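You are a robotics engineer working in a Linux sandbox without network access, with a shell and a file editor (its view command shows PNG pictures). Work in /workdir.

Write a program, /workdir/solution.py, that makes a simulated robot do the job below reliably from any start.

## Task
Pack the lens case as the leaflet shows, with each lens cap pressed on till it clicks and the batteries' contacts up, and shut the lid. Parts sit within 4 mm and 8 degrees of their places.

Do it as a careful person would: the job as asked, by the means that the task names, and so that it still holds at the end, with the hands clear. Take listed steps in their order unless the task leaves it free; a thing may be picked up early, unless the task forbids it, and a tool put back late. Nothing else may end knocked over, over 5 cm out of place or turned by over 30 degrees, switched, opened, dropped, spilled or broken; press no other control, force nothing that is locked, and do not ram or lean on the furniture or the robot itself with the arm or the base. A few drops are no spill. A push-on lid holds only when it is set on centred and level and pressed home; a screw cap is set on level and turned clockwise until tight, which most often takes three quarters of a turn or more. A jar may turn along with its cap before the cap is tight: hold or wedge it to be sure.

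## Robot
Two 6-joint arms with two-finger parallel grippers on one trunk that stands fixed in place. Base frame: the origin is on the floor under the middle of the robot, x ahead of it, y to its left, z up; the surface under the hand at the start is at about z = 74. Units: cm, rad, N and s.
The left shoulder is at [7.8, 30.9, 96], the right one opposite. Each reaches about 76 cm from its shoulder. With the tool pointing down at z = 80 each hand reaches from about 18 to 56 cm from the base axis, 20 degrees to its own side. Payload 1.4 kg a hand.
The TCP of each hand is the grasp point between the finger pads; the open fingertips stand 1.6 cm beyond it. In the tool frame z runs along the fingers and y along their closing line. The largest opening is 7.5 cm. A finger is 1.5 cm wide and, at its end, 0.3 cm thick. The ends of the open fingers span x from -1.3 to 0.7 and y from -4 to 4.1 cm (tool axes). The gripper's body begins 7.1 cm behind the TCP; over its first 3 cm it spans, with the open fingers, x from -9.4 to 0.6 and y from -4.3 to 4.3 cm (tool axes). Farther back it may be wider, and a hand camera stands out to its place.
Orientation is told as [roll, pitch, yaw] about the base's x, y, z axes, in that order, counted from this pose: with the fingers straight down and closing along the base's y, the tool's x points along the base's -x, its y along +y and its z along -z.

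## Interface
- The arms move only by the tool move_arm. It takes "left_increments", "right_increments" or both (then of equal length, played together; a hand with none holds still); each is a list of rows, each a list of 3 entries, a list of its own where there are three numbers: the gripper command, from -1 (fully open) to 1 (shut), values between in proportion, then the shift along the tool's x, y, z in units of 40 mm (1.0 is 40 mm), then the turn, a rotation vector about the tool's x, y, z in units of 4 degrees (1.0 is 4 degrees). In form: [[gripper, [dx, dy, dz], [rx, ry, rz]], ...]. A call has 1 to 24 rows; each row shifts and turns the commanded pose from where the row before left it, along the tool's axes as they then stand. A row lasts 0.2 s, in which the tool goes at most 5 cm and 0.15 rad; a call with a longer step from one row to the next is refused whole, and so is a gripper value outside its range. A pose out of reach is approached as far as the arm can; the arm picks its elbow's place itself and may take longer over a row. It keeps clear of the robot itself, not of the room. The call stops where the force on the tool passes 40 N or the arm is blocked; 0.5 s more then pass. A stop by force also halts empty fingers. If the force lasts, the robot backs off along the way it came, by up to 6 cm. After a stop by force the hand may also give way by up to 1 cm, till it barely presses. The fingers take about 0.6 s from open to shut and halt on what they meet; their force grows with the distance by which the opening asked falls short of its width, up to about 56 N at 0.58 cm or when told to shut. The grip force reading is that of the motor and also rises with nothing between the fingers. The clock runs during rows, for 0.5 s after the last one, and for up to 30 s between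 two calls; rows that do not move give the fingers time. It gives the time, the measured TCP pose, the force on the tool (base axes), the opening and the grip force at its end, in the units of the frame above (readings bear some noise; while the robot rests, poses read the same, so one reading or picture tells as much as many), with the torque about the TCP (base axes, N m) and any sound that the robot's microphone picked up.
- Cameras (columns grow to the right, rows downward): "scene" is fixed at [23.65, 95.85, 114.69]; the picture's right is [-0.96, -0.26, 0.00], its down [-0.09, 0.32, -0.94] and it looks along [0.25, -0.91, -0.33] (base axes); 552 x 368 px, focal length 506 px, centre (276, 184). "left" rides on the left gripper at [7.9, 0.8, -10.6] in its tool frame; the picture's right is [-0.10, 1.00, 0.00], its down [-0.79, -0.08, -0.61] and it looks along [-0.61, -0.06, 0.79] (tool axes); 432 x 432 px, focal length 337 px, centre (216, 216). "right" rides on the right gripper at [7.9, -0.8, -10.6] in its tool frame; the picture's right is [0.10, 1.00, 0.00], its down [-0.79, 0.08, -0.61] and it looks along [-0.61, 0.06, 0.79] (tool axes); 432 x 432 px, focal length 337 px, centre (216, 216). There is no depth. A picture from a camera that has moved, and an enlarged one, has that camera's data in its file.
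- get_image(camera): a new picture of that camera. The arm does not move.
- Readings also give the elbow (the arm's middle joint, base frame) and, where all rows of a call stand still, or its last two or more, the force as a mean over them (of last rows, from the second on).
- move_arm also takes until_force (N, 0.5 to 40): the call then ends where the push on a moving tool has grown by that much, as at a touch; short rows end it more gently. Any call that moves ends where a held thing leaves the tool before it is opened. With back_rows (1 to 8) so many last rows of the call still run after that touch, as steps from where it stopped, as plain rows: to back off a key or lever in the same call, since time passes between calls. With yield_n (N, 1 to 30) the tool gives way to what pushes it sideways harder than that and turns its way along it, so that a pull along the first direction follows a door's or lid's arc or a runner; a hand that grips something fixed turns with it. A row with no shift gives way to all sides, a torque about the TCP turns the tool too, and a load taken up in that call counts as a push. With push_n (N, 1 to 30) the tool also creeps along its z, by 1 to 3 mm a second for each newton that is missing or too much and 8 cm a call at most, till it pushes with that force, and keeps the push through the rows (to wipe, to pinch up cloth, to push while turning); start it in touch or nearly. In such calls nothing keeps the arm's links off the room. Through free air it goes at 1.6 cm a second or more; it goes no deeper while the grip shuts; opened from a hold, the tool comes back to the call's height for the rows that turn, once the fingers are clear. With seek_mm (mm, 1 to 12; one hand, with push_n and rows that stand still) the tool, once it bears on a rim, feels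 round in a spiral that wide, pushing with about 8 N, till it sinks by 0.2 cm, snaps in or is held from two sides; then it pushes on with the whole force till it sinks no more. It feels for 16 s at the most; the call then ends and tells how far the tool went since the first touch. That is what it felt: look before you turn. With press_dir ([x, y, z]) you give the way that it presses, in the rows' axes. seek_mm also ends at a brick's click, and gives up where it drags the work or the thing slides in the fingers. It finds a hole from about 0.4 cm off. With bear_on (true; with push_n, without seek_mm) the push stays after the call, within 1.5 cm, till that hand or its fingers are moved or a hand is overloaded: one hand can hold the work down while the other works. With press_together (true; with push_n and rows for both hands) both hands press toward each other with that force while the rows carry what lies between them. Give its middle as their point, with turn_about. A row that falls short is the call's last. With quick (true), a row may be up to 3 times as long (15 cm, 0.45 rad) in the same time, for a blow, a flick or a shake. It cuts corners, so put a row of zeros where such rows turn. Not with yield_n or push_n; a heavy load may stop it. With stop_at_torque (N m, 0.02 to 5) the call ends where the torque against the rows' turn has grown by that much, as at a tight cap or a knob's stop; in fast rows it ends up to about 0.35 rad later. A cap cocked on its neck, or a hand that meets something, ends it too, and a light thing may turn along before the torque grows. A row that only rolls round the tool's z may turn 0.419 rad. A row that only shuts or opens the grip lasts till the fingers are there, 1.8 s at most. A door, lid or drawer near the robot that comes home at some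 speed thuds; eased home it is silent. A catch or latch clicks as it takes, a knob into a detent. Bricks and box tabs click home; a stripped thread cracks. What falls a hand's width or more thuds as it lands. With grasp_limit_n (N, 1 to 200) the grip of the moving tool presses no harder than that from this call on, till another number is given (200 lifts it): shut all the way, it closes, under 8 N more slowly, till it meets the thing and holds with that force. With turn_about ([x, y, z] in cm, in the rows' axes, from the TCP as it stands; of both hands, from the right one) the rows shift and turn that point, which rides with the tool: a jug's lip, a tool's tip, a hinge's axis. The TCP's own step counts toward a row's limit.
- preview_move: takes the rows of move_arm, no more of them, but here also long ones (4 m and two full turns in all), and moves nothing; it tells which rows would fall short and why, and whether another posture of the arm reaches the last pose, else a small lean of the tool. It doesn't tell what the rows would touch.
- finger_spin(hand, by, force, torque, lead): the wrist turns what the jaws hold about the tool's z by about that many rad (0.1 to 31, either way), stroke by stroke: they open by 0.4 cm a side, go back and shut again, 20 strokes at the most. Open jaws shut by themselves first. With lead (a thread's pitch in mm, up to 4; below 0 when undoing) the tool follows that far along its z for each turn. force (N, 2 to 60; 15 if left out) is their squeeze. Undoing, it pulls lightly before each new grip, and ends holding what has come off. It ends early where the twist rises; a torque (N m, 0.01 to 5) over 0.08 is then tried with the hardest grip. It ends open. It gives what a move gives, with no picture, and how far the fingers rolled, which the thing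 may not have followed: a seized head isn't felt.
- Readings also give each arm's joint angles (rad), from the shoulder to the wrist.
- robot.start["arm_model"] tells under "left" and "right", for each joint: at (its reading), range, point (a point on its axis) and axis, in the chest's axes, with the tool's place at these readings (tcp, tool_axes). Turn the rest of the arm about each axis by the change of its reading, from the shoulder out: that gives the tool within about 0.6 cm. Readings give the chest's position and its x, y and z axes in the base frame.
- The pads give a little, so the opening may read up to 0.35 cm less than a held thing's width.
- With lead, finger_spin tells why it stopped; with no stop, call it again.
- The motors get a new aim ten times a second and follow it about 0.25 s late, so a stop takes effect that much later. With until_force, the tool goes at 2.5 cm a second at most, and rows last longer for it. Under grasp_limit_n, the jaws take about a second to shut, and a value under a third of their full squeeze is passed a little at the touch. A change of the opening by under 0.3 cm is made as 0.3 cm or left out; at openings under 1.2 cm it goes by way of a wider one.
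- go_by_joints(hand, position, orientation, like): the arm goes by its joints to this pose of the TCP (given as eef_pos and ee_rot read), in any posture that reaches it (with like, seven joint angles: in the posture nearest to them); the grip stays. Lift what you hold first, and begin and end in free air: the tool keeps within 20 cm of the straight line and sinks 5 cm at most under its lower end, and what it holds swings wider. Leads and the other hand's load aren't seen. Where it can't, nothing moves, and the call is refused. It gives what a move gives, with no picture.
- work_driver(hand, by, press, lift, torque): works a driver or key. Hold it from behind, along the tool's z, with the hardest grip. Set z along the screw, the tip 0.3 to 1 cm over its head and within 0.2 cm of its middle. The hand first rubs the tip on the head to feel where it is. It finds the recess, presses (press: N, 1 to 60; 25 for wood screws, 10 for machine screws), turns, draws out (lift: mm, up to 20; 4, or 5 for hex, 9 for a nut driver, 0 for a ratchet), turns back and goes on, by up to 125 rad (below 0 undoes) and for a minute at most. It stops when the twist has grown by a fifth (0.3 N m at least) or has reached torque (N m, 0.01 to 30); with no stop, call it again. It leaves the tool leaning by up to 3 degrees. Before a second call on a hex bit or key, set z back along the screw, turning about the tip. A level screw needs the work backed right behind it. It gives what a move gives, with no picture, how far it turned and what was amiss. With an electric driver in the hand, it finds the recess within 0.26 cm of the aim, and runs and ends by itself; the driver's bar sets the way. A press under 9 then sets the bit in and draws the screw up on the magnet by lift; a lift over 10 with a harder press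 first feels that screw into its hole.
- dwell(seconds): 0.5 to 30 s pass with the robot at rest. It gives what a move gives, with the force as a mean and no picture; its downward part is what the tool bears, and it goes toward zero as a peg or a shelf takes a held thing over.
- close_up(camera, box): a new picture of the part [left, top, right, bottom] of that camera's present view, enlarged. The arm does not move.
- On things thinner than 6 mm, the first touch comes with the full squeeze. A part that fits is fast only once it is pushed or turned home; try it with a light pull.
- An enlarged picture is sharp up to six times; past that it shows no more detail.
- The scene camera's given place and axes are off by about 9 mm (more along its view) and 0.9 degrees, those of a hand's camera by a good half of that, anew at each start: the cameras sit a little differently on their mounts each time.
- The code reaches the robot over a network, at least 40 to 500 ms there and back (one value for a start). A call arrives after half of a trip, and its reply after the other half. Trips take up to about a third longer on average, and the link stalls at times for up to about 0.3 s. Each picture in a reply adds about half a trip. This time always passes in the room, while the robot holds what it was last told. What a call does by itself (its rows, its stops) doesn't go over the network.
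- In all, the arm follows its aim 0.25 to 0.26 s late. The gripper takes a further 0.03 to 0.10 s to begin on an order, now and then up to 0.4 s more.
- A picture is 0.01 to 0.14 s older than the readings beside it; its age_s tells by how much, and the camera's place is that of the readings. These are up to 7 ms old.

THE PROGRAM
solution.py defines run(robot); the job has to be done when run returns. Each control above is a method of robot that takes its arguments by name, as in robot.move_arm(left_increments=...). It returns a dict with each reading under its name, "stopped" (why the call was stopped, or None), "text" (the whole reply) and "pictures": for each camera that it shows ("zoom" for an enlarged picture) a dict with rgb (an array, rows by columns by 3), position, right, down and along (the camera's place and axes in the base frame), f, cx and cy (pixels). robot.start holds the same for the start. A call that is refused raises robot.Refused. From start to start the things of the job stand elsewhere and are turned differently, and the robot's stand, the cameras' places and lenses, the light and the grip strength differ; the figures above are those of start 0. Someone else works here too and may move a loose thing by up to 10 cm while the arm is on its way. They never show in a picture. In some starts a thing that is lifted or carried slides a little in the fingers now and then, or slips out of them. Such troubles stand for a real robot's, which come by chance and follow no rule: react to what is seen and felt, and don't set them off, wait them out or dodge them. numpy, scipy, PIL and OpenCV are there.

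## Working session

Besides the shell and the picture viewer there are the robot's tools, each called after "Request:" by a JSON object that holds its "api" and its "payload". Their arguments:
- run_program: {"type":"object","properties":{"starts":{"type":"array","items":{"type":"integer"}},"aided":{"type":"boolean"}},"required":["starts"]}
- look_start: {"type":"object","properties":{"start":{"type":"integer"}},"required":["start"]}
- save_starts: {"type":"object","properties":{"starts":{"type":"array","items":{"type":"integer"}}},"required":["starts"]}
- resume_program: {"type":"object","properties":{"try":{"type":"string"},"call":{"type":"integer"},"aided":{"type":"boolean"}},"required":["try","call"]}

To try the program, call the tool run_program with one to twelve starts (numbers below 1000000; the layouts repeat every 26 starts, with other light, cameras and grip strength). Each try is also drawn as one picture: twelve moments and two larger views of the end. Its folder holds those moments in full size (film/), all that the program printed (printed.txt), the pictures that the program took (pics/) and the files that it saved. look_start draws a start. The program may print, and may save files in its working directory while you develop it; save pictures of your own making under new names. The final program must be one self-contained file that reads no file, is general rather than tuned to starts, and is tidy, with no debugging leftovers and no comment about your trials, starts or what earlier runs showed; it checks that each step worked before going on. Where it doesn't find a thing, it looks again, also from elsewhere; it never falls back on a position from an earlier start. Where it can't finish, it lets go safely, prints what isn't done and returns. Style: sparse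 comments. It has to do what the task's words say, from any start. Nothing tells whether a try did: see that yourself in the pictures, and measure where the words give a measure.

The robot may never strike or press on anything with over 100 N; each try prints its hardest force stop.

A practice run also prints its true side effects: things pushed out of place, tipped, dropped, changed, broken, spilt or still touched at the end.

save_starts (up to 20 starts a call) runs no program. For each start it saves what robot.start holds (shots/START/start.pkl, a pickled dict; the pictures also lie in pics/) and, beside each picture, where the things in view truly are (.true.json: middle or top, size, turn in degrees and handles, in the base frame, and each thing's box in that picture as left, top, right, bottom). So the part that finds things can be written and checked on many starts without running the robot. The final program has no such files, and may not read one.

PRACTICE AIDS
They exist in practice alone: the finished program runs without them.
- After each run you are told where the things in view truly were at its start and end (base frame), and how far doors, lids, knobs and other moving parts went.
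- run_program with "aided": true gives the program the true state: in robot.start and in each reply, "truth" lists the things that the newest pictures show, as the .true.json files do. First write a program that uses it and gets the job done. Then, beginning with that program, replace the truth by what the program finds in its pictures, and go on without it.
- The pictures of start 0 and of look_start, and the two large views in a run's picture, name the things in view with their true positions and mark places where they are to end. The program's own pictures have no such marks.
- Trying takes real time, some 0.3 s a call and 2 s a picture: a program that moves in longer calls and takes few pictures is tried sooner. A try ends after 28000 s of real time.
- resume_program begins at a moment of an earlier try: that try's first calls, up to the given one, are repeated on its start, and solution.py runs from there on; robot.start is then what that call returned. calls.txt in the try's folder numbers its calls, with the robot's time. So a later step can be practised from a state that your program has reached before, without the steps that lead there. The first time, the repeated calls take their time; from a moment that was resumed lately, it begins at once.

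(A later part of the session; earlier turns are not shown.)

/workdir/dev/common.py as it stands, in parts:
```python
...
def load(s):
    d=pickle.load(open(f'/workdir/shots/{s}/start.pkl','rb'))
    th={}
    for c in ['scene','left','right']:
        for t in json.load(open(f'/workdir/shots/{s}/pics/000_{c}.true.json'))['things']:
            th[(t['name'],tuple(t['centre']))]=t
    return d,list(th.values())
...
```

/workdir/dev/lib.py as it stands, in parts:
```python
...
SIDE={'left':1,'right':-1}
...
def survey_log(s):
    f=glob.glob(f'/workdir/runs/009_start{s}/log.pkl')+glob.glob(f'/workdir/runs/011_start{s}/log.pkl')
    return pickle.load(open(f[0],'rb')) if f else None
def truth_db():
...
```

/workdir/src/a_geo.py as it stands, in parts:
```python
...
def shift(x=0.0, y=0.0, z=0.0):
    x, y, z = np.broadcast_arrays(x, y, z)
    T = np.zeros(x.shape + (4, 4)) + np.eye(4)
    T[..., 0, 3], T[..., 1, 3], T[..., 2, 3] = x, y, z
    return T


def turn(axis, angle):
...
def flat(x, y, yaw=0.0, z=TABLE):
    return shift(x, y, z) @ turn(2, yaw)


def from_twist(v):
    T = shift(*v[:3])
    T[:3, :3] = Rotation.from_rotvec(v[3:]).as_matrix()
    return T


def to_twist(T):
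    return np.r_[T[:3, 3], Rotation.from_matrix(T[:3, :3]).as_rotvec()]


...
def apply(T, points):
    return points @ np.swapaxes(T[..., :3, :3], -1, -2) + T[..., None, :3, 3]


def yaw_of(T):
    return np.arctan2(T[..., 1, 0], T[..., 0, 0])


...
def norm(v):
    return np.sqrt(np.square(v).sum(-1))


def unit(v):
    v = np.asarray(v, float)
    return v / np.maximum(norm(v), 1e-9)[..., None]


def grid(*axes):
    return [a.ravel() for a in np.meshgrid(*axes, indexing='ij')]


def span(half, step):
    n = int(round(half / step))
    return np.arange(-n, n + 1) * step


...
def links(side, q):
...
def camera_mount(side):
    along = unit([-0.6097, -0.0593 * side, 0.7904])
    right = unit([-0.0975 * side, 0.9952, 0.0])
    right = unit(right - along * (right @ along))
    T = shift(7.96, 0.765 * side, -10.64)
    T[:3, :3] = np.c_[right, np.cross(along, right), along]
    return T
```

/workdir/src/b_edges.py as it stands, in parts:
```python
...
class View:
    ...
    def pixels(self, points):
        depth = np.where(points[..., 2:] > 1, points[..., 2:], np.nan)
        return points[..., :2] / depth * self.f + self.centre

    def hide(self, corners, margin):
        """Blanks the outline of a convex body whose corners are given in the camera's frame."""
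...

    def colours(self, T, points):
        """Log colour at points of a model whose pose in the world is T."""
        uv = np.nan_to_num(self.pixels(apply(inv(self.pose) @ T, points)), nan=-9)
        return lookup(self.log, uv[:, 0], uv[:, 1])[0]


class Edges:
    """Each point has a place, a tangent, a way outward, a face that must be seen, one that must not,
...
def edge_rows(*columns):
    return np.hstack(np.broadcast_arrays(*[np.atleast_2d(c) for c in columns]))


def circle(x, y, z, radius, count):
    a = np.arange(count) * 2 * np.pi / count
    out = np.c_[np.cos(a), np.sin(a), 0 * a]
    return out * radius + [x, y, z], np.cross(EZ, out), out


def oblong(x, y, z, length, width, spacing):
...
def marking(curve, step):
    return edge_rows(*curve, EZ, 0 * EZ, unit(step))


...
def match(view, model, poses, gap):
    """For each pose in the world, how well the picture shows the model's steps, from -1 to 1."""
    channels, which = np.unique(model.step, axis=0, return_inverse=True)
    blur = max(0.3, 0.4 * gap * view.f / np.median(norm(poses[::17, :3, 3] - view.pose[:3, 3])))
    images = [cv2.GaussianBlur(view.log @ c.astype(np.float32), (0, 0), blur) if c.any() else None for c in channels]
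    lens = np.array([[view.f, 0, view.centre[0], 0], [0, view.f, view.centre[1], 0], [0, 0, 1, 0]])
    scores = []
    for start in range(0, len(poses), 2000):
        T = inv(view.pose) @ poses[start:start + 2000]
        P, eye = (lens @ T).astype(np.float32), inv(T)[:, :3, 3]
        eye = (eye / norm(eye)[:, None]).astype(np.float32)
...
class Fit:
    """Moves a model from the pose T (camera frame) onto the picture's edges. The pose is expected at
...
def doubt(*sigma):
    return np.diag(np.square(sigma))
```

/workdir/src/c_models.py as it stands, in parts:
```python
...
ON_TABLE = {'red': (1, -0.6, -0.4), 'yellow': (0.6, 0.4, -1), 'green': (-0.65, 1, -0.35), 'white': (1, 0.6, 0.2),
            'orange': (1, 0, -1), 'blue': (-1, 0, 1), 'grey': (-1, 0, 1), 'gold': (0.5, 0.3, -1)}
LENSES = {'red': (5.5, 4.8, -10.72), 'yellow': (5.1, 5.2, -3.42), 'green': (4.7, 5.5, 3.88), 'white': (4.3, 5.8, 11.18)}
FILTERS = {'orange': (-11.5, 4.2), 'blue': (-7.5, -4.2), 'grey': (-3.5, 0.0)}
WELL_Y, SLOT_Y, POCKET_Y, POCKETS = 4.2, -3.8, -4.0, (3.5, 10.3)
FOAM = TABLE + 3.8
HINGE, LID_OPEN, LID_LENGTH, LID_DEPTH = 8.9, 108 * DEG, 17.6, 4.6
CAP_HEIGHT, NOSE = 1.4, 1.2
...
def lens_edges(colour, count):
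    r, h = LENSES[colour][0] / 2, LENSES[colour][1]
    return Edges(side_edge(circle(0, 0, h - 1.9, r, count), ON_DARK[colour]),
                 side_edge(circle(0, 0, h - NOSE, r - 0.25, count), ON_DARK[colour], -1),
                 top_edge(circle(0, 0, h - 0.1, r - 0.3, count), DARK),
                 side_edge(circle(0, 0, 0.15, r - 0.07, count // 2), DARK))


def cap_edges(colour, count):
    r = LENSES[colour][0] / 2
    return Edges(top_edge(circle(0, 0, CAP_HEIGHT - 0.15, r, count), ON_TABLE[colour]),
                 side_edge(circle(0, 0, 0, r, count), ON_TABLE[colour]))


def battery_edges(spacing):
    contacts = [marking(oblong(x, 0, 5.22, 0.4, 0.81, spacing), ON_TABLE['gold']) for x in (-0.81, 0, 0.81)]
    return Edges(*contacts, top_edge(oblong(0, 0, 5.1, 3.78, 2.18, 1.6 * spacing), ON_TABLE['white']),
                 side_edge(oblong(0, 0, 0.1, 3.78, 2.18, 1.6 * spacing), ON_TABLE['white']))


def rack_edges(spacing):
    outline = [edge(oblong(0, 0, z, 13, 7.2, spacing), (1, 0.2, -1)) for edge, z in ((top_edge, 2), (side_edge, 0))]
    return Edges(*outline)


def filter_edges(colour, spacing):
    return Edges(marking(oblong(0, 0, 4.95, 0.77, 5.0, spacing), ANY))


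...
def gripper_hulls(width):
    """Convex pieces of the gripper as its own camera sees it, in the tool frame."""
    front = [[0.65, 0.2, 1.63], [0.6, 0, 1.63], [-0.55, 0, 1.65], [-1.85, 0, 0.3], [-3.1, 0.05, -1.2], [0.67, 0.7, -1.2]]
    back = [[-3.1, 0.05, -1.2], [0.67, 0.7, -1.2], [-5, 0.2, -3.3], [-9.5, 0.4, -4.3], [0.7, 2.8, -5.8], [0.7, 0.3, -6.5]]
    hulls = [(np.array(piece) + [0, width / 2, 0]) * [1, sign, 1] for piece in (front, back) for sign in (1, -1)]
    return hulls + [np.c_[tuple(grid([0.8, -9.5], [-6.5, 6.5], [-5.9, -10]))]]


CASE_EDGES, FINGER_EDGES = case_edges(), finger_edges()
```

View /workdir/view/a.png

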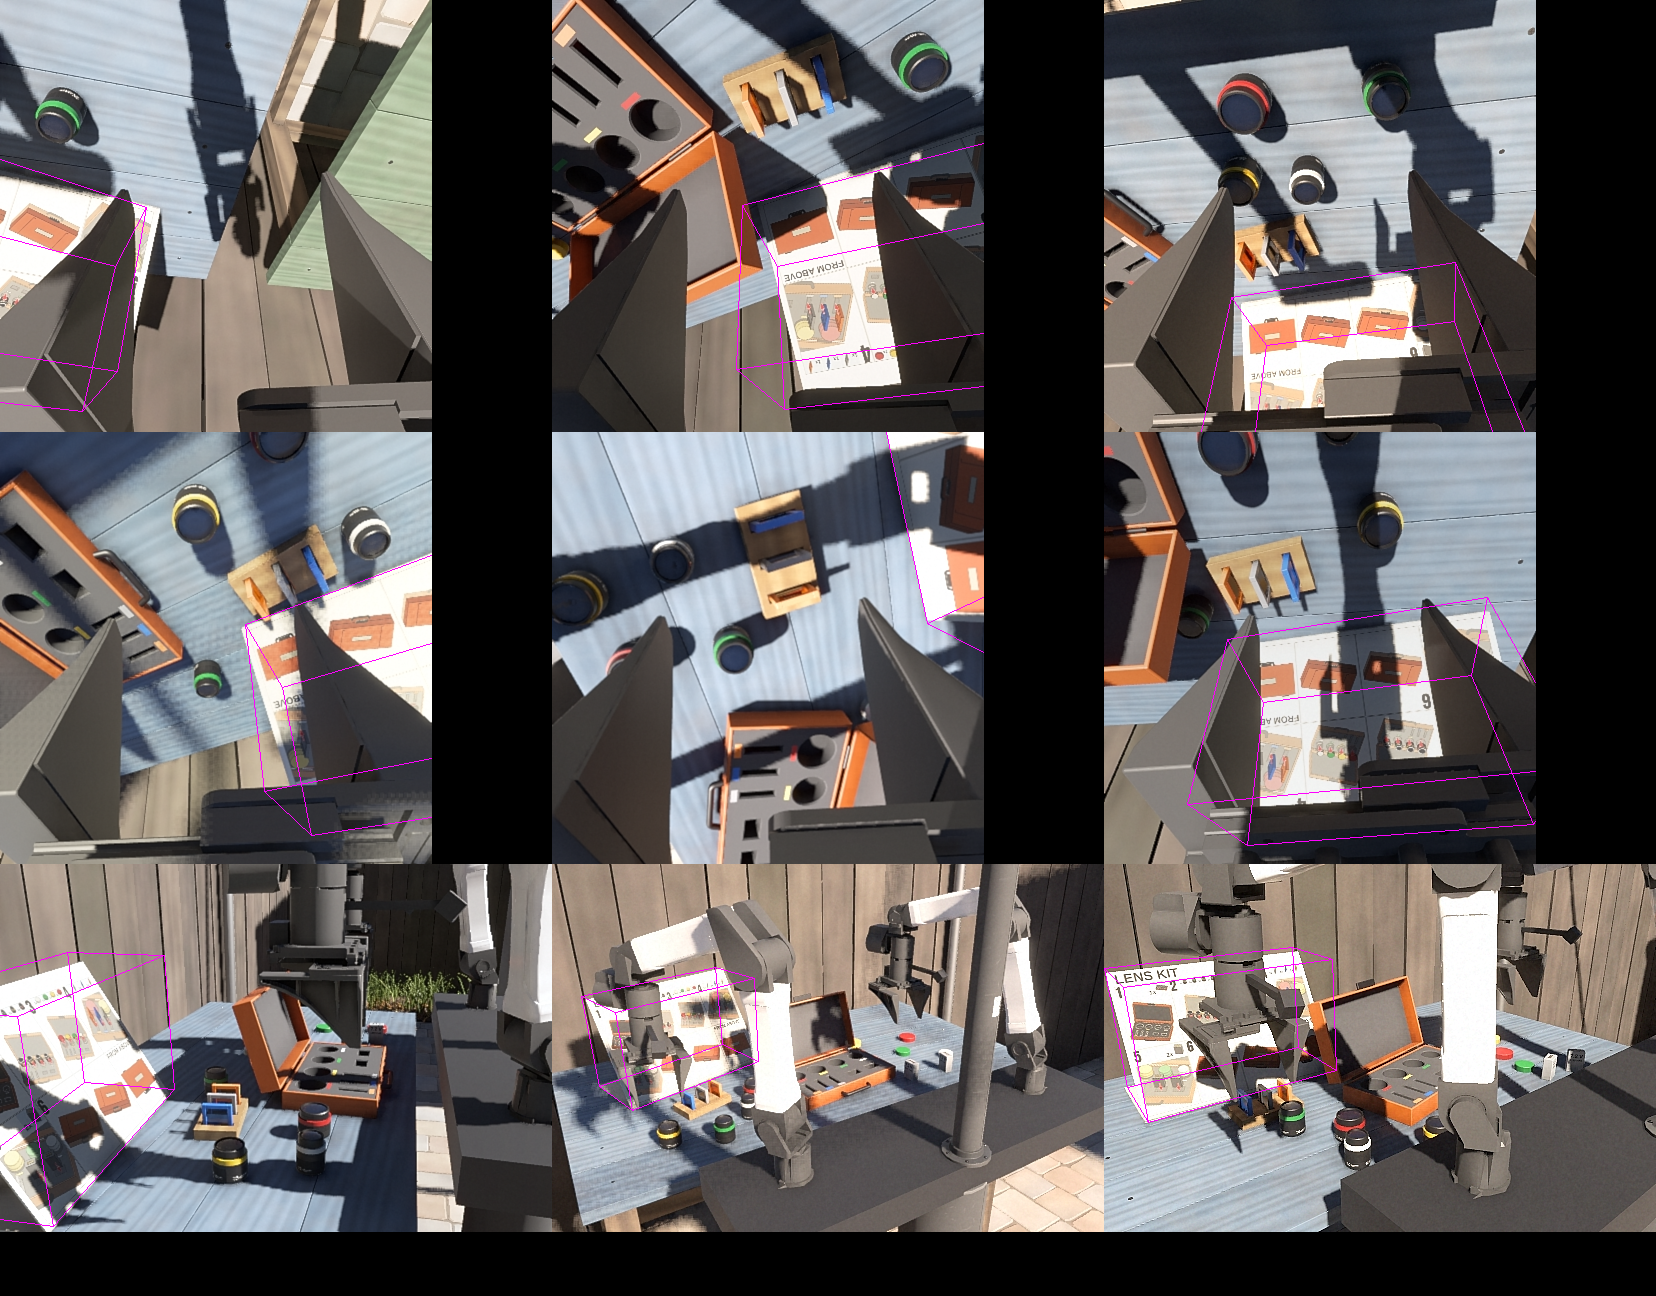

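```bash
cd /workdir; cat >> src/c_models.py <<'E'


class Solid:
    """A box, given by its pose and its ranges, whose upright corners are rounded by radius."""

    def __init__(self, pose, xs, ys, zs, radius=0.0, owner=None):
        ranges = np.array([xs, ys, zs], float)
        self.pose, self.half = pose @ shift(*ranges.mean(1)), np.ptp(ranges, axis=1) / 2
        self.radius, self.owner, self.inverse = radius, owner, inv(self.pose)

    def distance(self, points):
        excess = np.abs(points @ self.inverse[:3, :3].T + self.inverse[:3, 3]) - self.half
        x, y, z = excess[..., 0] + self.radius, excess[..., 1] + self.radius, excess[..., 2]
        side = np.hypot(np.maximum(x, 0), np.maximum(y, 0)) + np.minimum(np.maximum(x, y), 0) - self.radius
        return np.hypot(np.maximum(side, 0), np.maximum(z, 0)) + np.minimum(np.maximum(side, z), 0)

    def blocks(self, eye, points, margin=0.0):
        a, b = [p @ self.inverse[:3, :3].T + self.inverse[:3, 3] for p in (eye, points)]
        half = self.half + margin - [0.1 * self.radius, 0.1 * self.radius, 0]
        ray = np.where(np.abs(b - a) < 1e-9, 1e-9, b - a)
        near, far = (-half - a) / ray, (half - a) / ray
        return np.maximum(np.minimum(near, far).max(-1), 0) < np.minimum(np.maximum(near, far).min(-1), 0.995)


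def lid_frame(case, angle):
    """At the hinge, with the shut lid lying along -y and rising along z."""
    return case @ shift(y=HINGE) @ turn(0, -angle)


def case_solids(case, angle=LID_OPEN):
    lid = lid_frame(case, angle)
    return [Solid(case, (-15.5, 15.5), (-8.7, 8.9), (-3.8, 0), owner='case'),
            Solid(case, (-4.8, 4.8), (-11.4, -8.7), (-2.8, -0.6), owner='case'),
            Solid(lid, (-15.5, 15.5), (-LID_LENGTH, 0), (0, LID_DEPTH), owner='lid'),
            Solid(lid, (-2, 2), (-LID_LENGTH - 0.6, -LID_LENGTH), (-1.2, 1.5), owner='lid')]


class Thing:
    """Something that stands on the table; its pose is None while it hasn't been found."""

    def __init__(self, kind, colour, size, model, rough, gap, period=0.0):
        self.kind, self.colour, self.size = kind, colour, np.array(size, float)
        self.model, self.rough, self.gap, self.period = model, rough, gap, period
        self.name = f'{colour} {kind}'.strip()
        self.pose, self.packed, self.failures = None, False, 0

    def solid(self, pose=None):
        x, y, z = self.size
        return Solid(self.pose if pose is None else pose, (-x / 2, x / 2), (-y / 2, y / 2), (0, z),
                     0.0 if self.period else x / 2, self)


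def make_parts():
    parts = [Thing('lens', c, (d, d, h), lens_edges(c, 64), lens_edges(c, 20), 0.3) for c, (d, h, _) in LENSES.items()]
    parts += [Thing('cap', c, (d, d, CAP_HEIGHT), cap_edges(c, 64), cap_edges(c, 20), 0.35)
              for c, (d, _, _) in LENSES.items()]
    parts += [Thing('filter', c, (0.8, 5, 5), filter_edges(c, 0.2), None, 0.2, np.pi) for c in FILTERS]
    spot = Edges(marking(circle(0, 0, 5.2, 1.0, 10), ON_TABLE['gold']))
    return parts + [Thing('battery', '', (3.8, 2.2, 5.2), battery_edges(0.2), spot, 0.8, np.pi) for _ in POCKETS]


SHEET = turn(0, 63 * DEG) @ shift(y=14.85)


def leaflet_edges():
    place, tangent, out = oblong(0, 0, 0, 42, 29.7, 2.0)
    R = SHEET[:3, :3].T
    return Edges(edge_rows(apply(SHEET, place), tangent @ R, out @ R, EZ @ R, 0 * EZ, unit((1, 0.8, 0.4))))
E
cat > src/d_world.py <<'E'


# What is known of the table and of the arms' own errors.

class Calibration:
    """Kalman filter over each arm's joint offsets and camera mount, and over the case's x, y and yaw."""

    CASE = slice(24, 27)

    def __init__(self):
        self.x = np.zeros(27)
        self.P = doubt(*([0.013] * 6 + [0.3, 0.3, 0.5] + [0.005] * 3) * 2, 1, 1, 1)

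    def offsets(self, side, x=None):
        return (self.x if x is None else x)[6 - 6 * side:12 - 6 * side]

    def mount(self, side, x=None):
        return camera_mount(side) @ from_twist((self.x if x is None else x)[12 - 6 * side:18 - 6 * side])

    def case(self, x=None):
        return flat(*(self.x if x is None else x)[self.CASE], FOAM)

    def put_case(self, pose, sigma):
        self.x[self.CASE] = pose[0, 3], pose[1, 3], yaw_of(pose)
        self.P[self.CASE, :] = self.P[:, self.CASE] = 0
        self.P[self.CASE, self.CASE] = doubt(sigma, sigma, sigma / 20)

    def expect(self, side, relative):
        """A relative pose as the filter expects it, its derivative by the state, and its covariance."""
        T, H = relative(self.x), np.zeros((6, 27))
        for k in np.r_[6 - 6 * side:18 - 6 * side, 24:27]:
            H[:, k] = to_twist(inv(T) @ relative(self.x + 1e-4 * np.eye(27)[k])) / 1e-4
        joints = H[:, 6 - 6 * side:12 - 6 * side]
        return T, H, H @ self.P @ H.T + 0.0027 ** 2 * joints @ joints.T + doubt(0.03, 0.03, 0.05, 0.002, 0.002, 0.002)

    def learn(self, expected, fit):
        T, H, S = expected
        change, gain = to_twist(inv(T) @ fit.pose), self.P @ H.T @ np.linalg.inv(S)
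        if change @ np.linalg.solve(S, change) > 45:
            return False
        self.x += gain @ change
        self.P -= gain @ (S - fit.doubt) @ gain.T
        return True


def peaks(poses, scores, apart, count, least):
    chosen = []
    while len(chosen) < count and len(scores) and scores.max() > least:
        chosen.append(poses[scores.argmax()])
        far = norm(poses[:, :2, 3] - chosen[-1][:2, 3]) > apart
        poses, scores = poses[far], scores[far]
    return chosen


def best_near(view, model, pose, half, step, yaws, gap):
    x, y, yaw = grid(span(half, step), span(half, step), yaws)
    poses = pose @ flat(x, y, yaw, 0)
    scores = match(view, model, poses, gap)
    return poses[scores.argmax()], scores.max()


class World:
    def __init__(self):
        self.calibration = Calibration()
        self.parts = make_parts()
        self.rack = Thing('rack', '', (13, 7.2, 2), rack_edges(0.4), rack_edges(1.6), 0.8, np.pi)
        self.leaflet, self.case_known, self.lid = None, False, LID_OPEN

    @property
    def case(self):
        return self.calibration.case()

    def solids(self, skip=(), case=None):
        solids = [t.solid() for t in self.parts + [self.rack] if t.pose is not None]
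        if self.case_known:
            solids += case_solids(self.case if case is None else case, self.lid)
        if self.leaflet is not None:
            solids += [Solid(self.leaflet @ SHEET, (-21, 21), (-15, 15), (-1, 0.1), owner='leaflet'),
                       Solid(self.leaflet, (-21, 21), (11, 19.5), (0, 20), owner='leaflet')]
        return [s for s in solids if s.owner not in skip]

    def in_sight(self, eye, points, skip=(), margin=0.1, solids=None):
        clear = np.ones(points.shape[:-1], bool)
        for solid in self.solids(skip) if solids is None else solids:
            clear &= ~solid.blocks(eye, points, margin)
        return clear

    def unhidden(self, view, model, pose, skip):
        clear = self.in_sight(view.pose[:3, 3], apply(pose, model.place), skip)
        return Edges(model.rows[clear]) if clear.sum() > 8 else None

    def see_fingers(self, view):
        """Finds how the camera sits on its mount, from the outline of the open fingers."""
        side = view.arm.side
        expected = self.calibration.expect(side, lambda x: inv(self.calibration.mount(side, x)))
        x, y = grid(span(1.1, 0.06), span(1.1, 0.06))
        poses = shift(x, y) @ expected[0]
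        start = poses[match(view, FINGER_EDGES, view.pose @ poses, 0.1).argmax()]
        fit = Fit(view, FINGER_EDGES, start, (0.4, 0.3, 0.2, 0.1, 0.08), expected[2], expected[0])
        return fit.support > 0.55 and self.calibration.learn(expected, fit)

    def see_case(self, view):
        """Fits the case near where it is expected. Gives its pose as this picture has it, or None."""
        cal, side = self.calibration, view.arm.side
        expected = cal.expect(side, lambda x: inv(fk(side, view.q + cal.offsets(side, x)) @ cal.mount(side, x)) @ cal.case(x))
        T, _, S = expected
        model = self.unhidden(view, CASE_EDGES, self.case, ('case',))
        unsure = np.sqrt(max(S[0, 0], S[1, 1]))
        if model is None or np.isfinite(view.colours(self.case, model.place)[:, 0]).sum() < 30:
            return None
        start, _ = best_near(view, model, self.case, min(3 * unsure + 0.2, 5), 0.25,
                             span(min(3 * np.sqrt(S[5, 5]), 0.2), 0.025), 0.22)
        fit = Fit(view, model, inv(view.pose) @ start, (0.5, 0.3, 0.15, 0.08)[int(unsure < 0.4):], S, T)
        labels = (model.step[fit.index].sum(1) > 0).sum()
        if fit.support < 0.55 or labels < (30 if unsure > 0.5 else 12) or not cal.learn(expected, fit):
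            return None
        return view.pose @ fit.pose

    def search_case(self, views):
        """Looks for the coloured labels anywhere, and tries the case at every turn about each."""
        guesses = []
        for view in views:
            spots = self.spots(view, FOAM, 0.45, 0, ())
            for colour, at in (('green', (LENSES['green'][2], 0.7)), ('blue', (FILTERS['blue'][0], -7.34))):
                blob = Edges(marking(circle(0, 0, 0, 0.6, 8), ON_TABLE[colour]))
                for spot in peaks(spots, match(view, blob, spots, 0.55), 2.5, 4, 0.3):
                    x, y, yaw = grid(span(0.7, 0.7), [0], span(np.pi, 3 * DEG))
                    poses = spot @ turn(2, yaw) @ shift(x - at[0], y - at[1])
                    pose = poses[match(view, CASE_EDGES, poses, 0.35).argmax()]
                    guesses.append((view, *best_near(view, CASE_EDGES, pose, 0.6, 0.3, span(3 * DEG, 1.5 * DEG), 0.3)))
        for view, pose, score in sorted(guesses, key=lambda g: -g[2])[:6]:
            self.calibration.put_case(pose, 2.0)
            self.case_known = True
            if score > 0.25 and self.see_case(view) is not None:
                for other in sorted(views, key=lambda v: -match(v, CASE_EDGES, self.case[None], 0.4)[0]):
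                    if other is not view:
                        self.see_case(other)
                return True
        self.case_known = False
        return False

    def spots(self, view, z, step, height, solids, around=None, within=0.0):
        """Places on the table whose point at this height the picture shows."""
        x, y = grid(np.arange(21, 82, step), np.arange(-62, 62, step))
        points = np.c_[x, y, 0 * x + z + height]
        if around is not None:
            points = points[norm(points[:, :2] - around[:2]) < within]
        eye = view.pose[:3, 3]
        uv = view.pixels(apply(inv(view.pose), points))
        keep = np.all((uv > 0) & (uv < view.size - 1), 1) & (norm(points - eye) < 62)
        points, uv = points[keep], uv[keep].astype(int)
        points = points[np.isfinite(view.log[uv[:, 1], uv[:, 0], 0])]
        for solid in solids:
            points = points[~solid.blocks(eye, points) & (solid.distance(points - [0, 0, height - 0.5]) > 0.8)]
        return shift(points[:, 0], points[:, 1], z)

    def search_leaflet(self, views):
        model = leaflet_edges()
        x, y, yaw = grid(np.arange(48, 82, 1.5), np.arange(-55, 56, 2.5), np.radians(np.arange(-126, -53, 4)))
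        poses = flat(x, y, yaw)
        for gap, half, step in ((1.0, 1.6, 0.4), (0.5, 0.6, 0.2), (0.3, 0, 1)):
            total = np.zeros(len(poses))
            for view in views:
                middles = view.pixels(apply(inv(view.pose), poses[:, :3, 3]))
                near = np.flatnonzero(np.all(np.abs(middles - view.centre) < view.size, 1))
                if len(near):
                    total[near] += match(view, model, poses[near], gap)
            best = poses[total.argmax()]
            x, y, yaw = grid(span(2 * half, 2 * step), span(half, step), span(2.5 * half * DEG, 2.5 * step * DEG))
            poses = best @ flat(x, y, yaw, 0)
        self.leaflet = best if total.max() > 1.0 else None
        return total.max()
E
python - <<'E'
s=open('/workdir/src/b_edges.py').read()
s=s.replace('''    channels, which = np.unique''','''    if not len(poses):
        return np.zeros(0)
    channels, which = np.unique''')
s=s.replace('''    def colours(self''','''    def hide_gripper(self, margin=0.012):
        for hull in gripper_hulls(self.width):
            self.hide(apply(inv(self.arm.mount), hull), margin)

    def colours(self''')
open('/workdir/src/b_edges.py','w').write(s)
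E
cat >> dev/lib.py <<'E'
import copy
class CalArm(FakeArm):
    def __init__(s,h,cal): s.side=SIDE[h];s.name=h;s.cal=cal
    def tool_at(s,q): return fk(s.side,q+s.cal.offsets(s.side))
    @property
    def mount(s): return s.cal.mount(s.side)
def true_case(th):
    c=[t for t in th if t['name']=='lens case'][0];return flat(*c['centre'][:2],c['yaw']*DEG,FOAM)@shift(y=1.3)
def surveyed(s,verbose=False):
    A=survey_log(s);w=World();V=[]
    for h in('right','left'):
        a=CalArm(h,w.calibration);L=[a.view(l) for l in A if l['cam']==h];m=copy.copy(L[0]);m.log=np.mean([x.log for x in L],0)
        if not w.see_fingers(m): print('no fingers',h)
        for v in L: v.hide_gripper()
        V+=L
    return w,V
E
cat > dev/tcase.py <<'E'
from lib import *
D=truth_db()
for s in map(int,sys.argv[1:]):
    if survey_log(s) is None: continue
    w,V=surveyed(s);t0=time.process_time();ok=w.search_case(V);t1=time.process_time();sc=w.search_leaflet(V[::2]);t2=time.process_time()
    e=to_twist(inv(true_case(D[s]))@w.case);n=[int(v.arm.side) for v in V if copy.deepcopy(w).see_case(v) is not None]
    lf=[t for t in D[s] if t['name']=='leaflet'];le=None
    if w.leaflet is not None: le=to_twist(inv(flat(*lf[0]['centre'][:2],lf[0]['yaw']*DEG)@shift(y=-9.65))@w.leaflet)[[0,1,5]] if lf else w.leaflet[:2,3]
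    print(s,ok,'err',e[[0,1]].round(2),round(e[5]/DEG,1),'sig',np.sqrt(np.diag(w.calibration.P)[24:]).round(2),'views',n.count(1),n.count(-1),'t %.1f %.1f'%(t1-t0,t2-t1),'leaf',round(sc,1),le,flush=True)
    pickle.dump((w.calibration.x,w.calibration.P,w.leaflet),open(f'/tmp/cal{s}.pkl','wb'))
E
export OMP_NUM_THREADS=1 OPENBLAS_NUM_THREADS=1; (python dev/tcase.py $(seq 0 11) > /tmp/o1 2>&1 & python dev/tcase.py $(seq 12 24) > /tmp/o2 2>&1; wait); cat /tmp/o1 /tmp/o2
```

```text
0 True err [-0.12 -0.14] 0.7 sig [0.09 0.11 0.  ] views 7 7 t 5.4 0.9 leaf 1.3 [ 25.664 -16.628   0.052]
1 True err [ 0.63 -0.73] -1.5 sig [0.09 0.11 0.  ] views 9 8 t 5.4 0.8 leaf 2.2 [ 1.061  0.511 -0.026]
2 True err [ 0.22 -0.46] 0.3 sig [0.09 0.16 0.  ] views 7 9 t 5.7 0.9 leaf 1.6 [62.713  2.826]
3 True err [-0.15  0.51] -0.5 sig [0.09 0.16 0.  ] views 8 10 t 5.8 0.9 leaf 1.3 [ 12.369 -13.33   -0.463]
4 True err [-0.72 -0.38] 1.3 sig [0.09 0.14 0.  ] views 9 9 t 5.9 0.9 leaf 3.0 [-0.947  0.288  0.026]
5 True err [ 0.92 -0.02] -1.0 sig [0.12 0.15 0.  ] views 6 5 t 5.8 0.9 leaf 1.7 [22.641  1.092  0.026]
6 True err [0.95 0.72] -2.1 sig [0.08 0.13 0.  ] views 9 9 t 6.1 0.9 leaf 1.2 [ 40.198 -15.054   0.113]
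7 True err [ 0.36 -0.14] -1.0 sig [0.09 0.12 0.  ] views 6 9 t 5.8 0.9 leaf 1.8 [ 0.462  1.268 -0.009]
8 True err [ 1.56 -1.31] -1.4 sig [0.12 0.21 0.  ] views 9 8 t 7.0 1.3 leaf 1.6 [-2.782  2.977 -0.044]
9 True err [-0.3  -0.06] -0.2 sig [0.09 0.13 0.  ] views 7 9 t 6.3 0.9 leaf 2.5 [71.715 28.348]
10 True err [ 1.25 -0.28] -1.7 sig [0.09 0.14 0.  ] views 8 10 t 8.5 1.3 leaf 1.3 [ 36.729 -17.801  -0.794]
11 True err [0.22 0.76] -1.2 sig [0.08 0.12 0.  ] views 10 6 t 9.0 1.4 leaf 1.8 [ 0.284  1.619 -0.009]
12 True err [-0.45 -0.29] 0.4 sig [0.09 0.12 0.  ] views 7 9 t 5.7 0.9 leaf 1.7 [ 9.123 -0.399 -0.009]
13 True err [ 0.12 -0.17] -0.3 sig [0.09 0.12 0.  ] views 7 9 t 5.5 0.8 leaf 1.8 [41.003 -8.507  0.401]
14 True err [-0.03  0.16] 0.3 sig [0.1  0.11 0.  ] views 7 7 t 5.9 0.9 leaf 2.1 [-0.126  0.007  0.017]
15 True err [-0.22  0.59] 1.0 sig [0.1  0.15 0.  ] views 7 9 t 6.0 0.9 leaf 1.3 [ 56.239 -11.868  -0.463]
16 True err [-0.22 -0.23] 0.1 sig [0.09 0.12 0.  ] views 8 7 t 5.8 0.9 leaf 1.6 [ -2.867 -15.916  -0.236]
17 True err [0.48 1.16] 1.6 sig [0.1  0.16 0.  ] views 9 7 t 6.1 0.9 leaf 1.1 [68.963 14.621]
18 True err [-1.34 -1.05] 1.6 sig [0.09 0.14 0.  ] views 7 9 t 6.1 0.9 leaf 3.1 [-1.678  0.386  0.044]
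19 True err [ 0.49 -1.55] -1.1 sig [0.1  0.13 0.  ] views 11 8 t 6.4 0.9 leaf 1.9 [48.474 -2.192]
20 True err [-0.76  0.01] 0.2 sig [0.11 0.2  0.  ] views 7 9 t 7.2 0.9 leaf 1.1 [ 51.58  -12.329   0.052]
21 True err [ 0.95 -0.18] -1.5 sig [0.09 0.14 0.  ] views 9 9 t 7.2 0.9 leaf 1.2 [ 50.658 -15.516  -0.576]
23 True err [0.48 0.61] 0.8 sig [0.2  0.33 0.01] views 0 0 t 8.8 1.4 leaf 2.0 [ 41.399 -14.872  -0.096]
24 True err [ 0.64 -0.6 ] -1.7 sig [0.09 0.12 0.  ] views 7 9 t 9.5 1.4 leaf 1.7 [ 54.389 -12.129  -0.079]
```

```bash
cd /workdir; cat > dev/obs.py <<'E'
from lib import *
for s in map(int,sys.argv[1:]):
    if survey_log(s) is None or s==23: continue
    w,V=surveyed(s);fx=w.calibration.x.copy();fP=w.calibration.P.copy();w.calibration.x,w.calibration.P,_=pickle.load(open(f'/tmp/cal{s}.pkl','rb'));w.case_known=True;O=[];prev=None
    for v in V:
        m=w.unhidden(v,CASE_EDGES,w.case,('case',))
        if m is not None:
            f=Fit(v,m,inv(v.pose)@w.case,(.5,.3,.15,.08),doubt(1,1,1,.03,.03,.03))
            if f.support>.6 and f.count>70: O.append((v.arm.side,v.q,f.pose,f.doubt,np.sign(np.round(v.q-prev,1)) if prev is not None else 0*v.q))
        prev=v.q
    pickle.dump((O,fx,fP),open(f'/tmp/obs{s}.pkl','wb'))
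E
cat > dev/emod.py <<'E'
from lib import *
from scipy.optimize import least_squares
D=truth_db()
def tw(T): return np.concatenate([T[...,:3,3],Rotation.from_matrix(T[...,:3,:3]).as_rotvec()],-1)
def solve(s,base,tilt,flex,lens,fixed=True):
    O,fx,fP=pickle.load(open(f'/tmp/obs{s}.pkl','rb'));C0=true_case(D[s]);tot=0;out=[]
    for side in(1,-1):
        o=[x for x in O if x[0]==side];q=np.array([x[1] for x in o]);T=np.array([x[2] for x in o]);sg=np.array([x[4] for x in o])
        sl=slice(12-6*side,18-6*side);Lm=np.linalg.cholesky(np.linalg.inv(fP[sl,sl])).T
        def pred(x):
            qq=q+x[:6]-sg*[.002,0,0,0,0,0];u,f,wr,t=links(side,qq)
            qq=qq+np.c_[0*q[:,0],x[17]*(norm(t[:,:2,3]-[6,30*side])-30)/30,x[18]*(norm(t[:,:2,3]-f[:,:2,3])-25)/30,0*q[:,:3]]
            B=shift(6,30*side,96);return inv(B@from_twist(np.r_[x[12:17],0])@inv(B)@fk(side,qq)@camera_mount(side)@from_twist(x[6:12]))@C0
        x0=np.zeros(19);x0[6:12]=fx[sl];H=np.stack([tw(inv(pred(x0))@pred(x0+1e-4*np.eye(19)[k]))/1e-4 for k in range(6)],-1)
        Wm=np.array([np.linalg.cholesky(np.linalg.inv(x[3]*2+.0012**2*h@h.T+doubt(.02,.02,.02,.001,.001,.001))).T for x,h in zip(o,H)])
        def f(x): return np.r_[(Wm@tw(inv(pred(x))@T)[...,None]).ravel(),x[:6]/.015,Lm@(x[6:12]-fx[sl]),x[12:15]/base,x[15:17]/tilt,x[17:19]/flex]
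        r=least_squares(f,x0,x_scale='jac');tot+=2*r.cost/(6*len(o));out.append(r.x)
    return tot/2,out
S=[s for s in range(25) if s not in(22,23)]
for name,a in(('none',(1e-5,1e-7,1e-7,0)),('base',(1,1e-7,1e-7,0)),('tilt',(1e-5,.02,1e-7,0)),('base+tilt',(1,.02,1e-7,0)),('all',(1,.02,.02,0))):
    R=[solve(s,*a) for s in S];print(name,np.array([r[0] for r in R]).round(1),np.mean([r[0] for r in R]))
    X=np.array([r[1] for r in R]);X[...,:6]/=DEG;X[...,15:]/=DEG
    if name in('base','all'):
        k=np.r_[0:6,12:19];print(X.mean(0)[:,k].round(2),'\n',X.std(0)[:,k].round(2),'\ncorr',np.array([np.corrcoef(X[:,0,i],X[:,1,i])[0,1] for i in k]).round(2))
E
export OMP_NUM_THREADS=1 OPENBLAS_NUM_THREADS=1; (python dev/obs.py $(seq 0 11) & python dev/obs.py $(seq 12 24); wait); time python dev/emod.py
```

```text
none [ 2.6  4.2  2.6  3.5  2.7 11.8  7.1  4.7  7.   2.4  5.8  3.9  2.8  1.8  1.7  2.4  2.1  3.6  7.5  7.3  2.6  3.5  4.9] 4.275308290148858
base [1.9 1.6 1.8 1.5 1.1 8.6 3.4 2.7 1.3 2.  2.3 1.6 1.9 1.5 1.5 1.4 1.6 1.5 1.4 1.3 1.2 1.7 1.9] 2.039176542328276
[[-0.05  0.29 -0.75  0.68 -0.16  0.52 -0.05 -0.11 -0.19  0.   -0.    0.    0.  ]
 [ 0.18 -0.17 -0.65  1.21  0.16  0.68  0.33 -0.06 -0.34 -0.   -0.    0.    0.  ]] 
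 [[0.45 0.6  1.01 1.36 1.25 1.64 0.8  0.32 0.4  0.   0.   0.   0.  ]
 [0.39 0.59 0.98 1.34 1.28 2.34 0.88 0.38 0.44 0.   0.   0.   0.  ]] 
corr [ 0.36 -0.06 -0.04 -0.11  0.08  0.13  0.01  0.3   0.13  0.18 -0.11 -0.07 -0.14]
tilt [ 1.3  3.   1.2  3.   2.5 10.7  6.3  2.8  6.1  1.1  4.5  3.4  1.2  0.8  0.8  1.5  1.3  2.5  6.   5.5  1.8  2.5  3. ] 3.1621055457327922
base+tilt [0.7 1.  0.9 0.9 0.8 7.9 3.  1.7 1.2 0.7 2.1 0.7 0.7 0.7 0.7 0.9 1.  0.8 0.7 0.9 1.  1.  0.9] 1.3355597872815792
all [0.5 0.9 0.6 0.8 0.7 6.9 2.9 1.5 1.  0.6 1.9 0.6 0.5 0.6 0.5 0.8 0.9 0.8 0.6 0.9 0.9 0.8 0.8] 1.1682750692731096
[[ 0.05  0.57  0.16  0.08  0.27  0.57 -0.07 -0.11 -0.07  0.15 -1.    0.33  0.21]
 [ 0.09  0.41  0.27  0.48 -0.23  0.61  0.26 -0.08 -0.14 -0.01 -1.06  0.25  0.51]] 
 [[0.43 0.46 0.89 1.23 1.19 1.63 0.79 0.31 0.35 0.24 0.47 0.26 0.56]
 [0.41 0.5  1.   1.33 1.29 2.31 0.91 0.37 0.42 0.3  0.34 0.65 1.31]] 
corr [ 0.4   0.18 -0.04 -0.11  0.1   0.13 -0.    0.27  0.2   0.14  0.03 -0.18 -0.26]
real	0m31.816s
user	0m31.712s
sys	0m0.081s
```

```bash
cd /workdir; cat > dev/ard.py <<'E'
from lib import *
D=truth_db()
def tw(T): return np.concatenate([T[...,:3,3],Rotation.from_matrix(T[...,:3,:3]).as_rotvec()],-1)
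names=[f'{l}.{c}' for l in('base','head','upper','fore','wrist','side','tool','cam') for c in('x','y','z','rx','ry','rz')]+['flex1','flex2','flex3','flex4','flex5']+[f'lash{i}' for i in range(6)]
def chain(side,q,x,sg):
    u,f,wr,t=links(side,q);J=(wr@shift(z=WRIST))[:,:3,3];ms=[(1.2,(u[:,:3,3]+f[:,:3,3])/2,1),(1.,(f[:,:3,3]+wr[:,:3,3])/2,2),(.4,wr[:,:3,3]/2+J/2,3),(.4,J,4),(.6,J+7*t[:,:3,2],5)]
    ax=[None,u[:,:3,1],u[:,:3,1],u[:,:3,1],wr[:,:3,0],t[:,:3,2]];pt=[None,u[:,:3,3],f[:,:3,3],wr[:,:3,3],J,J]
    g=np.stack([0*q[:,0]]+[sum((np.cross((c-pt[j])/100,[0,0,-9.8*m])*ax[j]).sum(1) for m,c,k in ms if k>=j) for j in range(1,6)],1)
    q=(q+g*np.r_[0,x[48:53]]+sg*x[53:59]).T;m=np.array([1,side,1,side,1,side]);E=[from_twist(x[6*i:6*i+6]*m) for i in range(7)]
    return shift(6,30*side,96)@E[0]@turn(2,q[0])@shift(2)@E[1]@turn(1,q[1])@E[2]@shift(z=UPPER)@turn(1,q[2]-BEND)@E[3]@shift(z=FORE)@turn(1,q[3]+BEND)@E[4]@shift(z=WRIST)@turn(0,q[4])@E[5]@turn(2,q[5])@E[6]@shift(OFFSET,0,HAND)@camera_mount(side)@from_twist(x[42:48]*[side,1,1,1,side,side])
n=59;data=[]
for s in [s for s in range(25) if s not in(22,23)]:
    O,fx,fP=pickle.load(open(f'/tmp/obs{s}.pkl','rb'));C0=true_case(D[s]);blk=[]
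    for side in(1,-1):
        o=[x for x in O if x[0]==side];q=np.array([x[1] for x in o]);T=np.array([x[2] for x in o]);sg=np.array([x[4] for x in o]);sl=slice(12-6*side,18-6*side)
        x0=np.zeros(n);pred=lambda x:inv(chain(side,q,x,sg))@C0
        H=np.stack([tw(inv(pred(x0))@pred(x0+1e-4*np.eye(n)[k]))/1e-4 for k in range(n)],-1);Hq=H[:,:,[5,16,22,28,33,41]]
        Wm=np.array([np.linalg.cholesky(np.linalg.inv(x[3]*1.5+.0009**2*h@h.T+doubt(.02,.02,.02,.0005,.0005,.0005))).T for x,h in zip(o,Hq)])
        Lm=np.linalg.cholesky(np.linalg.inv(fP[sl,sl])).T;F=np.zeros((6,n));F[:,42:48]=Lm*[side,1,1,1,side,side]
        A=np.vstack([(Wm@H).reshape(-1,n),F]);Hc=np.vstack([Wm[:,:,[0,1,5]].reshape(-1,3)*[.05,.05,.005],np.zeros((6,3))]);A=np.c_[A,Hc]
        S0=np.r_[np.tile([.3]*3+[.015]*3,8),[.003]*5,[.002]*6,1,1,1]**2;x=np.zeros(n+3)
        for it in range(2):
            b=np.r_[(Wm@tw(inv(pred(x[:n]))@T)[...,None]).ravel(),Lm@fx[sl]-F@x[:n]]+A[:,:n]@x[:n];x=np.linalg.solve(A.T@A+np.diag(1/S0),A.T@b)
        r=b-A@x;w=1/np.sqrt(1+(r/3)**2);data.append((A*w[:,None],b*w,s,side,np.mean(r**2)))
print([(d[2],d[3],round(d[4],1)) for d in data if d[4]>1])
data=[d for d in data if d[4]<1.5]
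mu=np.zeros(n+3);S=S0.copy()
for it in range(400):
    ms=[];Cs=[]
    for A,b,*_ in data:
        C=np.linalg.inv(A.T@A+np.diag(1/S));ms.append(mu+C@A.T@(b-A@mu));Cs.append(np.diag(C))
    ms=np.array(ms);g=1-np.mean(Cs,0)/S;S[:n]=np.maximum(((ms-mu)**2).mean(0)/np.maximum(g,1e-9),1e-12)[:n]
    if it%10==0:
        Ws=[(A.T@np.linalg.inv(np.eye(len(b))+A*S@A.T),A,b) for A,b,*_ in data];mu=np.linalg.solve(sum(W@A for W,A,b in Ws)+np.diag(30/S0),sum(W@b for W,A,b in Ws));mu[n:]=0
for k in range(n):
    u=1 if k<48 and k%6<3 else 1/DEG
    if np.sqrt(S[k])*u>.03 or abs(mu[k]*u)>.06: print(names[k],round(mu[k]*u,2),round(np.sqrt(S[k])*u,2))
print(np.mean([np.mean((b-A@m)**2) for (A,b,*_),m in zip(data,ms)]))
k=[i for i in range(n) if np.sqrt(S[i])*(1 if i<48 and i%6<3 else 1/DEG)>.3];print([names[i] for i in k]);print(np.corrcoef(ms[:,k].T).round(1))
E
export OMP_NUM_THREADS=1 OPENBLAS_NUM_THREADS=1; time python dev/ard.py
```

```text
[(5, -1, np.float64(6.5)), (6, 1, np.float64(4.3))]
base.x 0.02 0.91
base.y -0.02 0.28
base.rx 0.07 0.14
base.ry -1.04 0.28
head.rx -0.05 0.09
head.ry 0.12 0.18
head.rz 0.02 0.4
upper.z -0.04 0.06
upper.rx 0.16 0.0
upper.ry 0.12 0.18
upper.rz 0.06 0.0
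fore.x 0.01 0.15
fore.ry 0.07 0.09
fore.rz -0.1 0.0
wrist.x 0.03 0.06
wrist.ry 0.04 2.04
wrist.rz 0.01 0.29
side.x 0.03 0.06
side.rx 0.07 1.29
side.ry 0.14 0.0
side.rz 0.01 1.61
tool.x -0.04 0.12
tool.y 0.03 0.06
tool.rx -0.01 0.14
tool.ry -0.07 0.18
tool.rz 0.01 1.61
cam.x -0.05 0.29
cam.y -0.02 0.3
cam.z -0.01 0.42
cam.rx -0.01 0.05
cam.ry 0.04 0.12
cam.rz 0.02 0.23
flex2 0.02 0.15
flex4 0.0 1.28
0.3720843604202976
['base.x', 'head.rz', 'wrist.ry', 'side.rx', 'side.rz', 'tool.rz', 'cam.y', 'cam.z', 'flex4']
[[ 1.   0.3  0.9  0.2 -0.3 -0.3  0.2 -0.   0.1]
 [ 0.3  1.   0.2  0.9 -0.2 -0.2  0.1  0.1  0.2]
 [ 0.9  0.2  1.   0.1 -0.3 -0.3  0.1  0.  -0. ]
 [ 0.2  0.9  0.1  1.  -0.  -0.   0.   0.1  0.2]
 [-0.3 -0.2 -0.3 -0.   1.   1.  -0.4  0.1 -0.2]
 [-0.3 -0.2 -0.3 -0.   1.   1.  -0.4  0.1 -0.2]
 [ 0.2  0.1  0.1  0.  -0.4 -0.4  1.   0.3  0.1]
 [-0.   0.1  0.   0.1  0.1  0.1  0.3  1.  -0. ]
 [ 0.1  0.2 -0.   0.2 -0.2 -0.2  0.1 -0.   1. ]]
real	0m19.208s
user	0m19.086s
sys	0m0.108s
```

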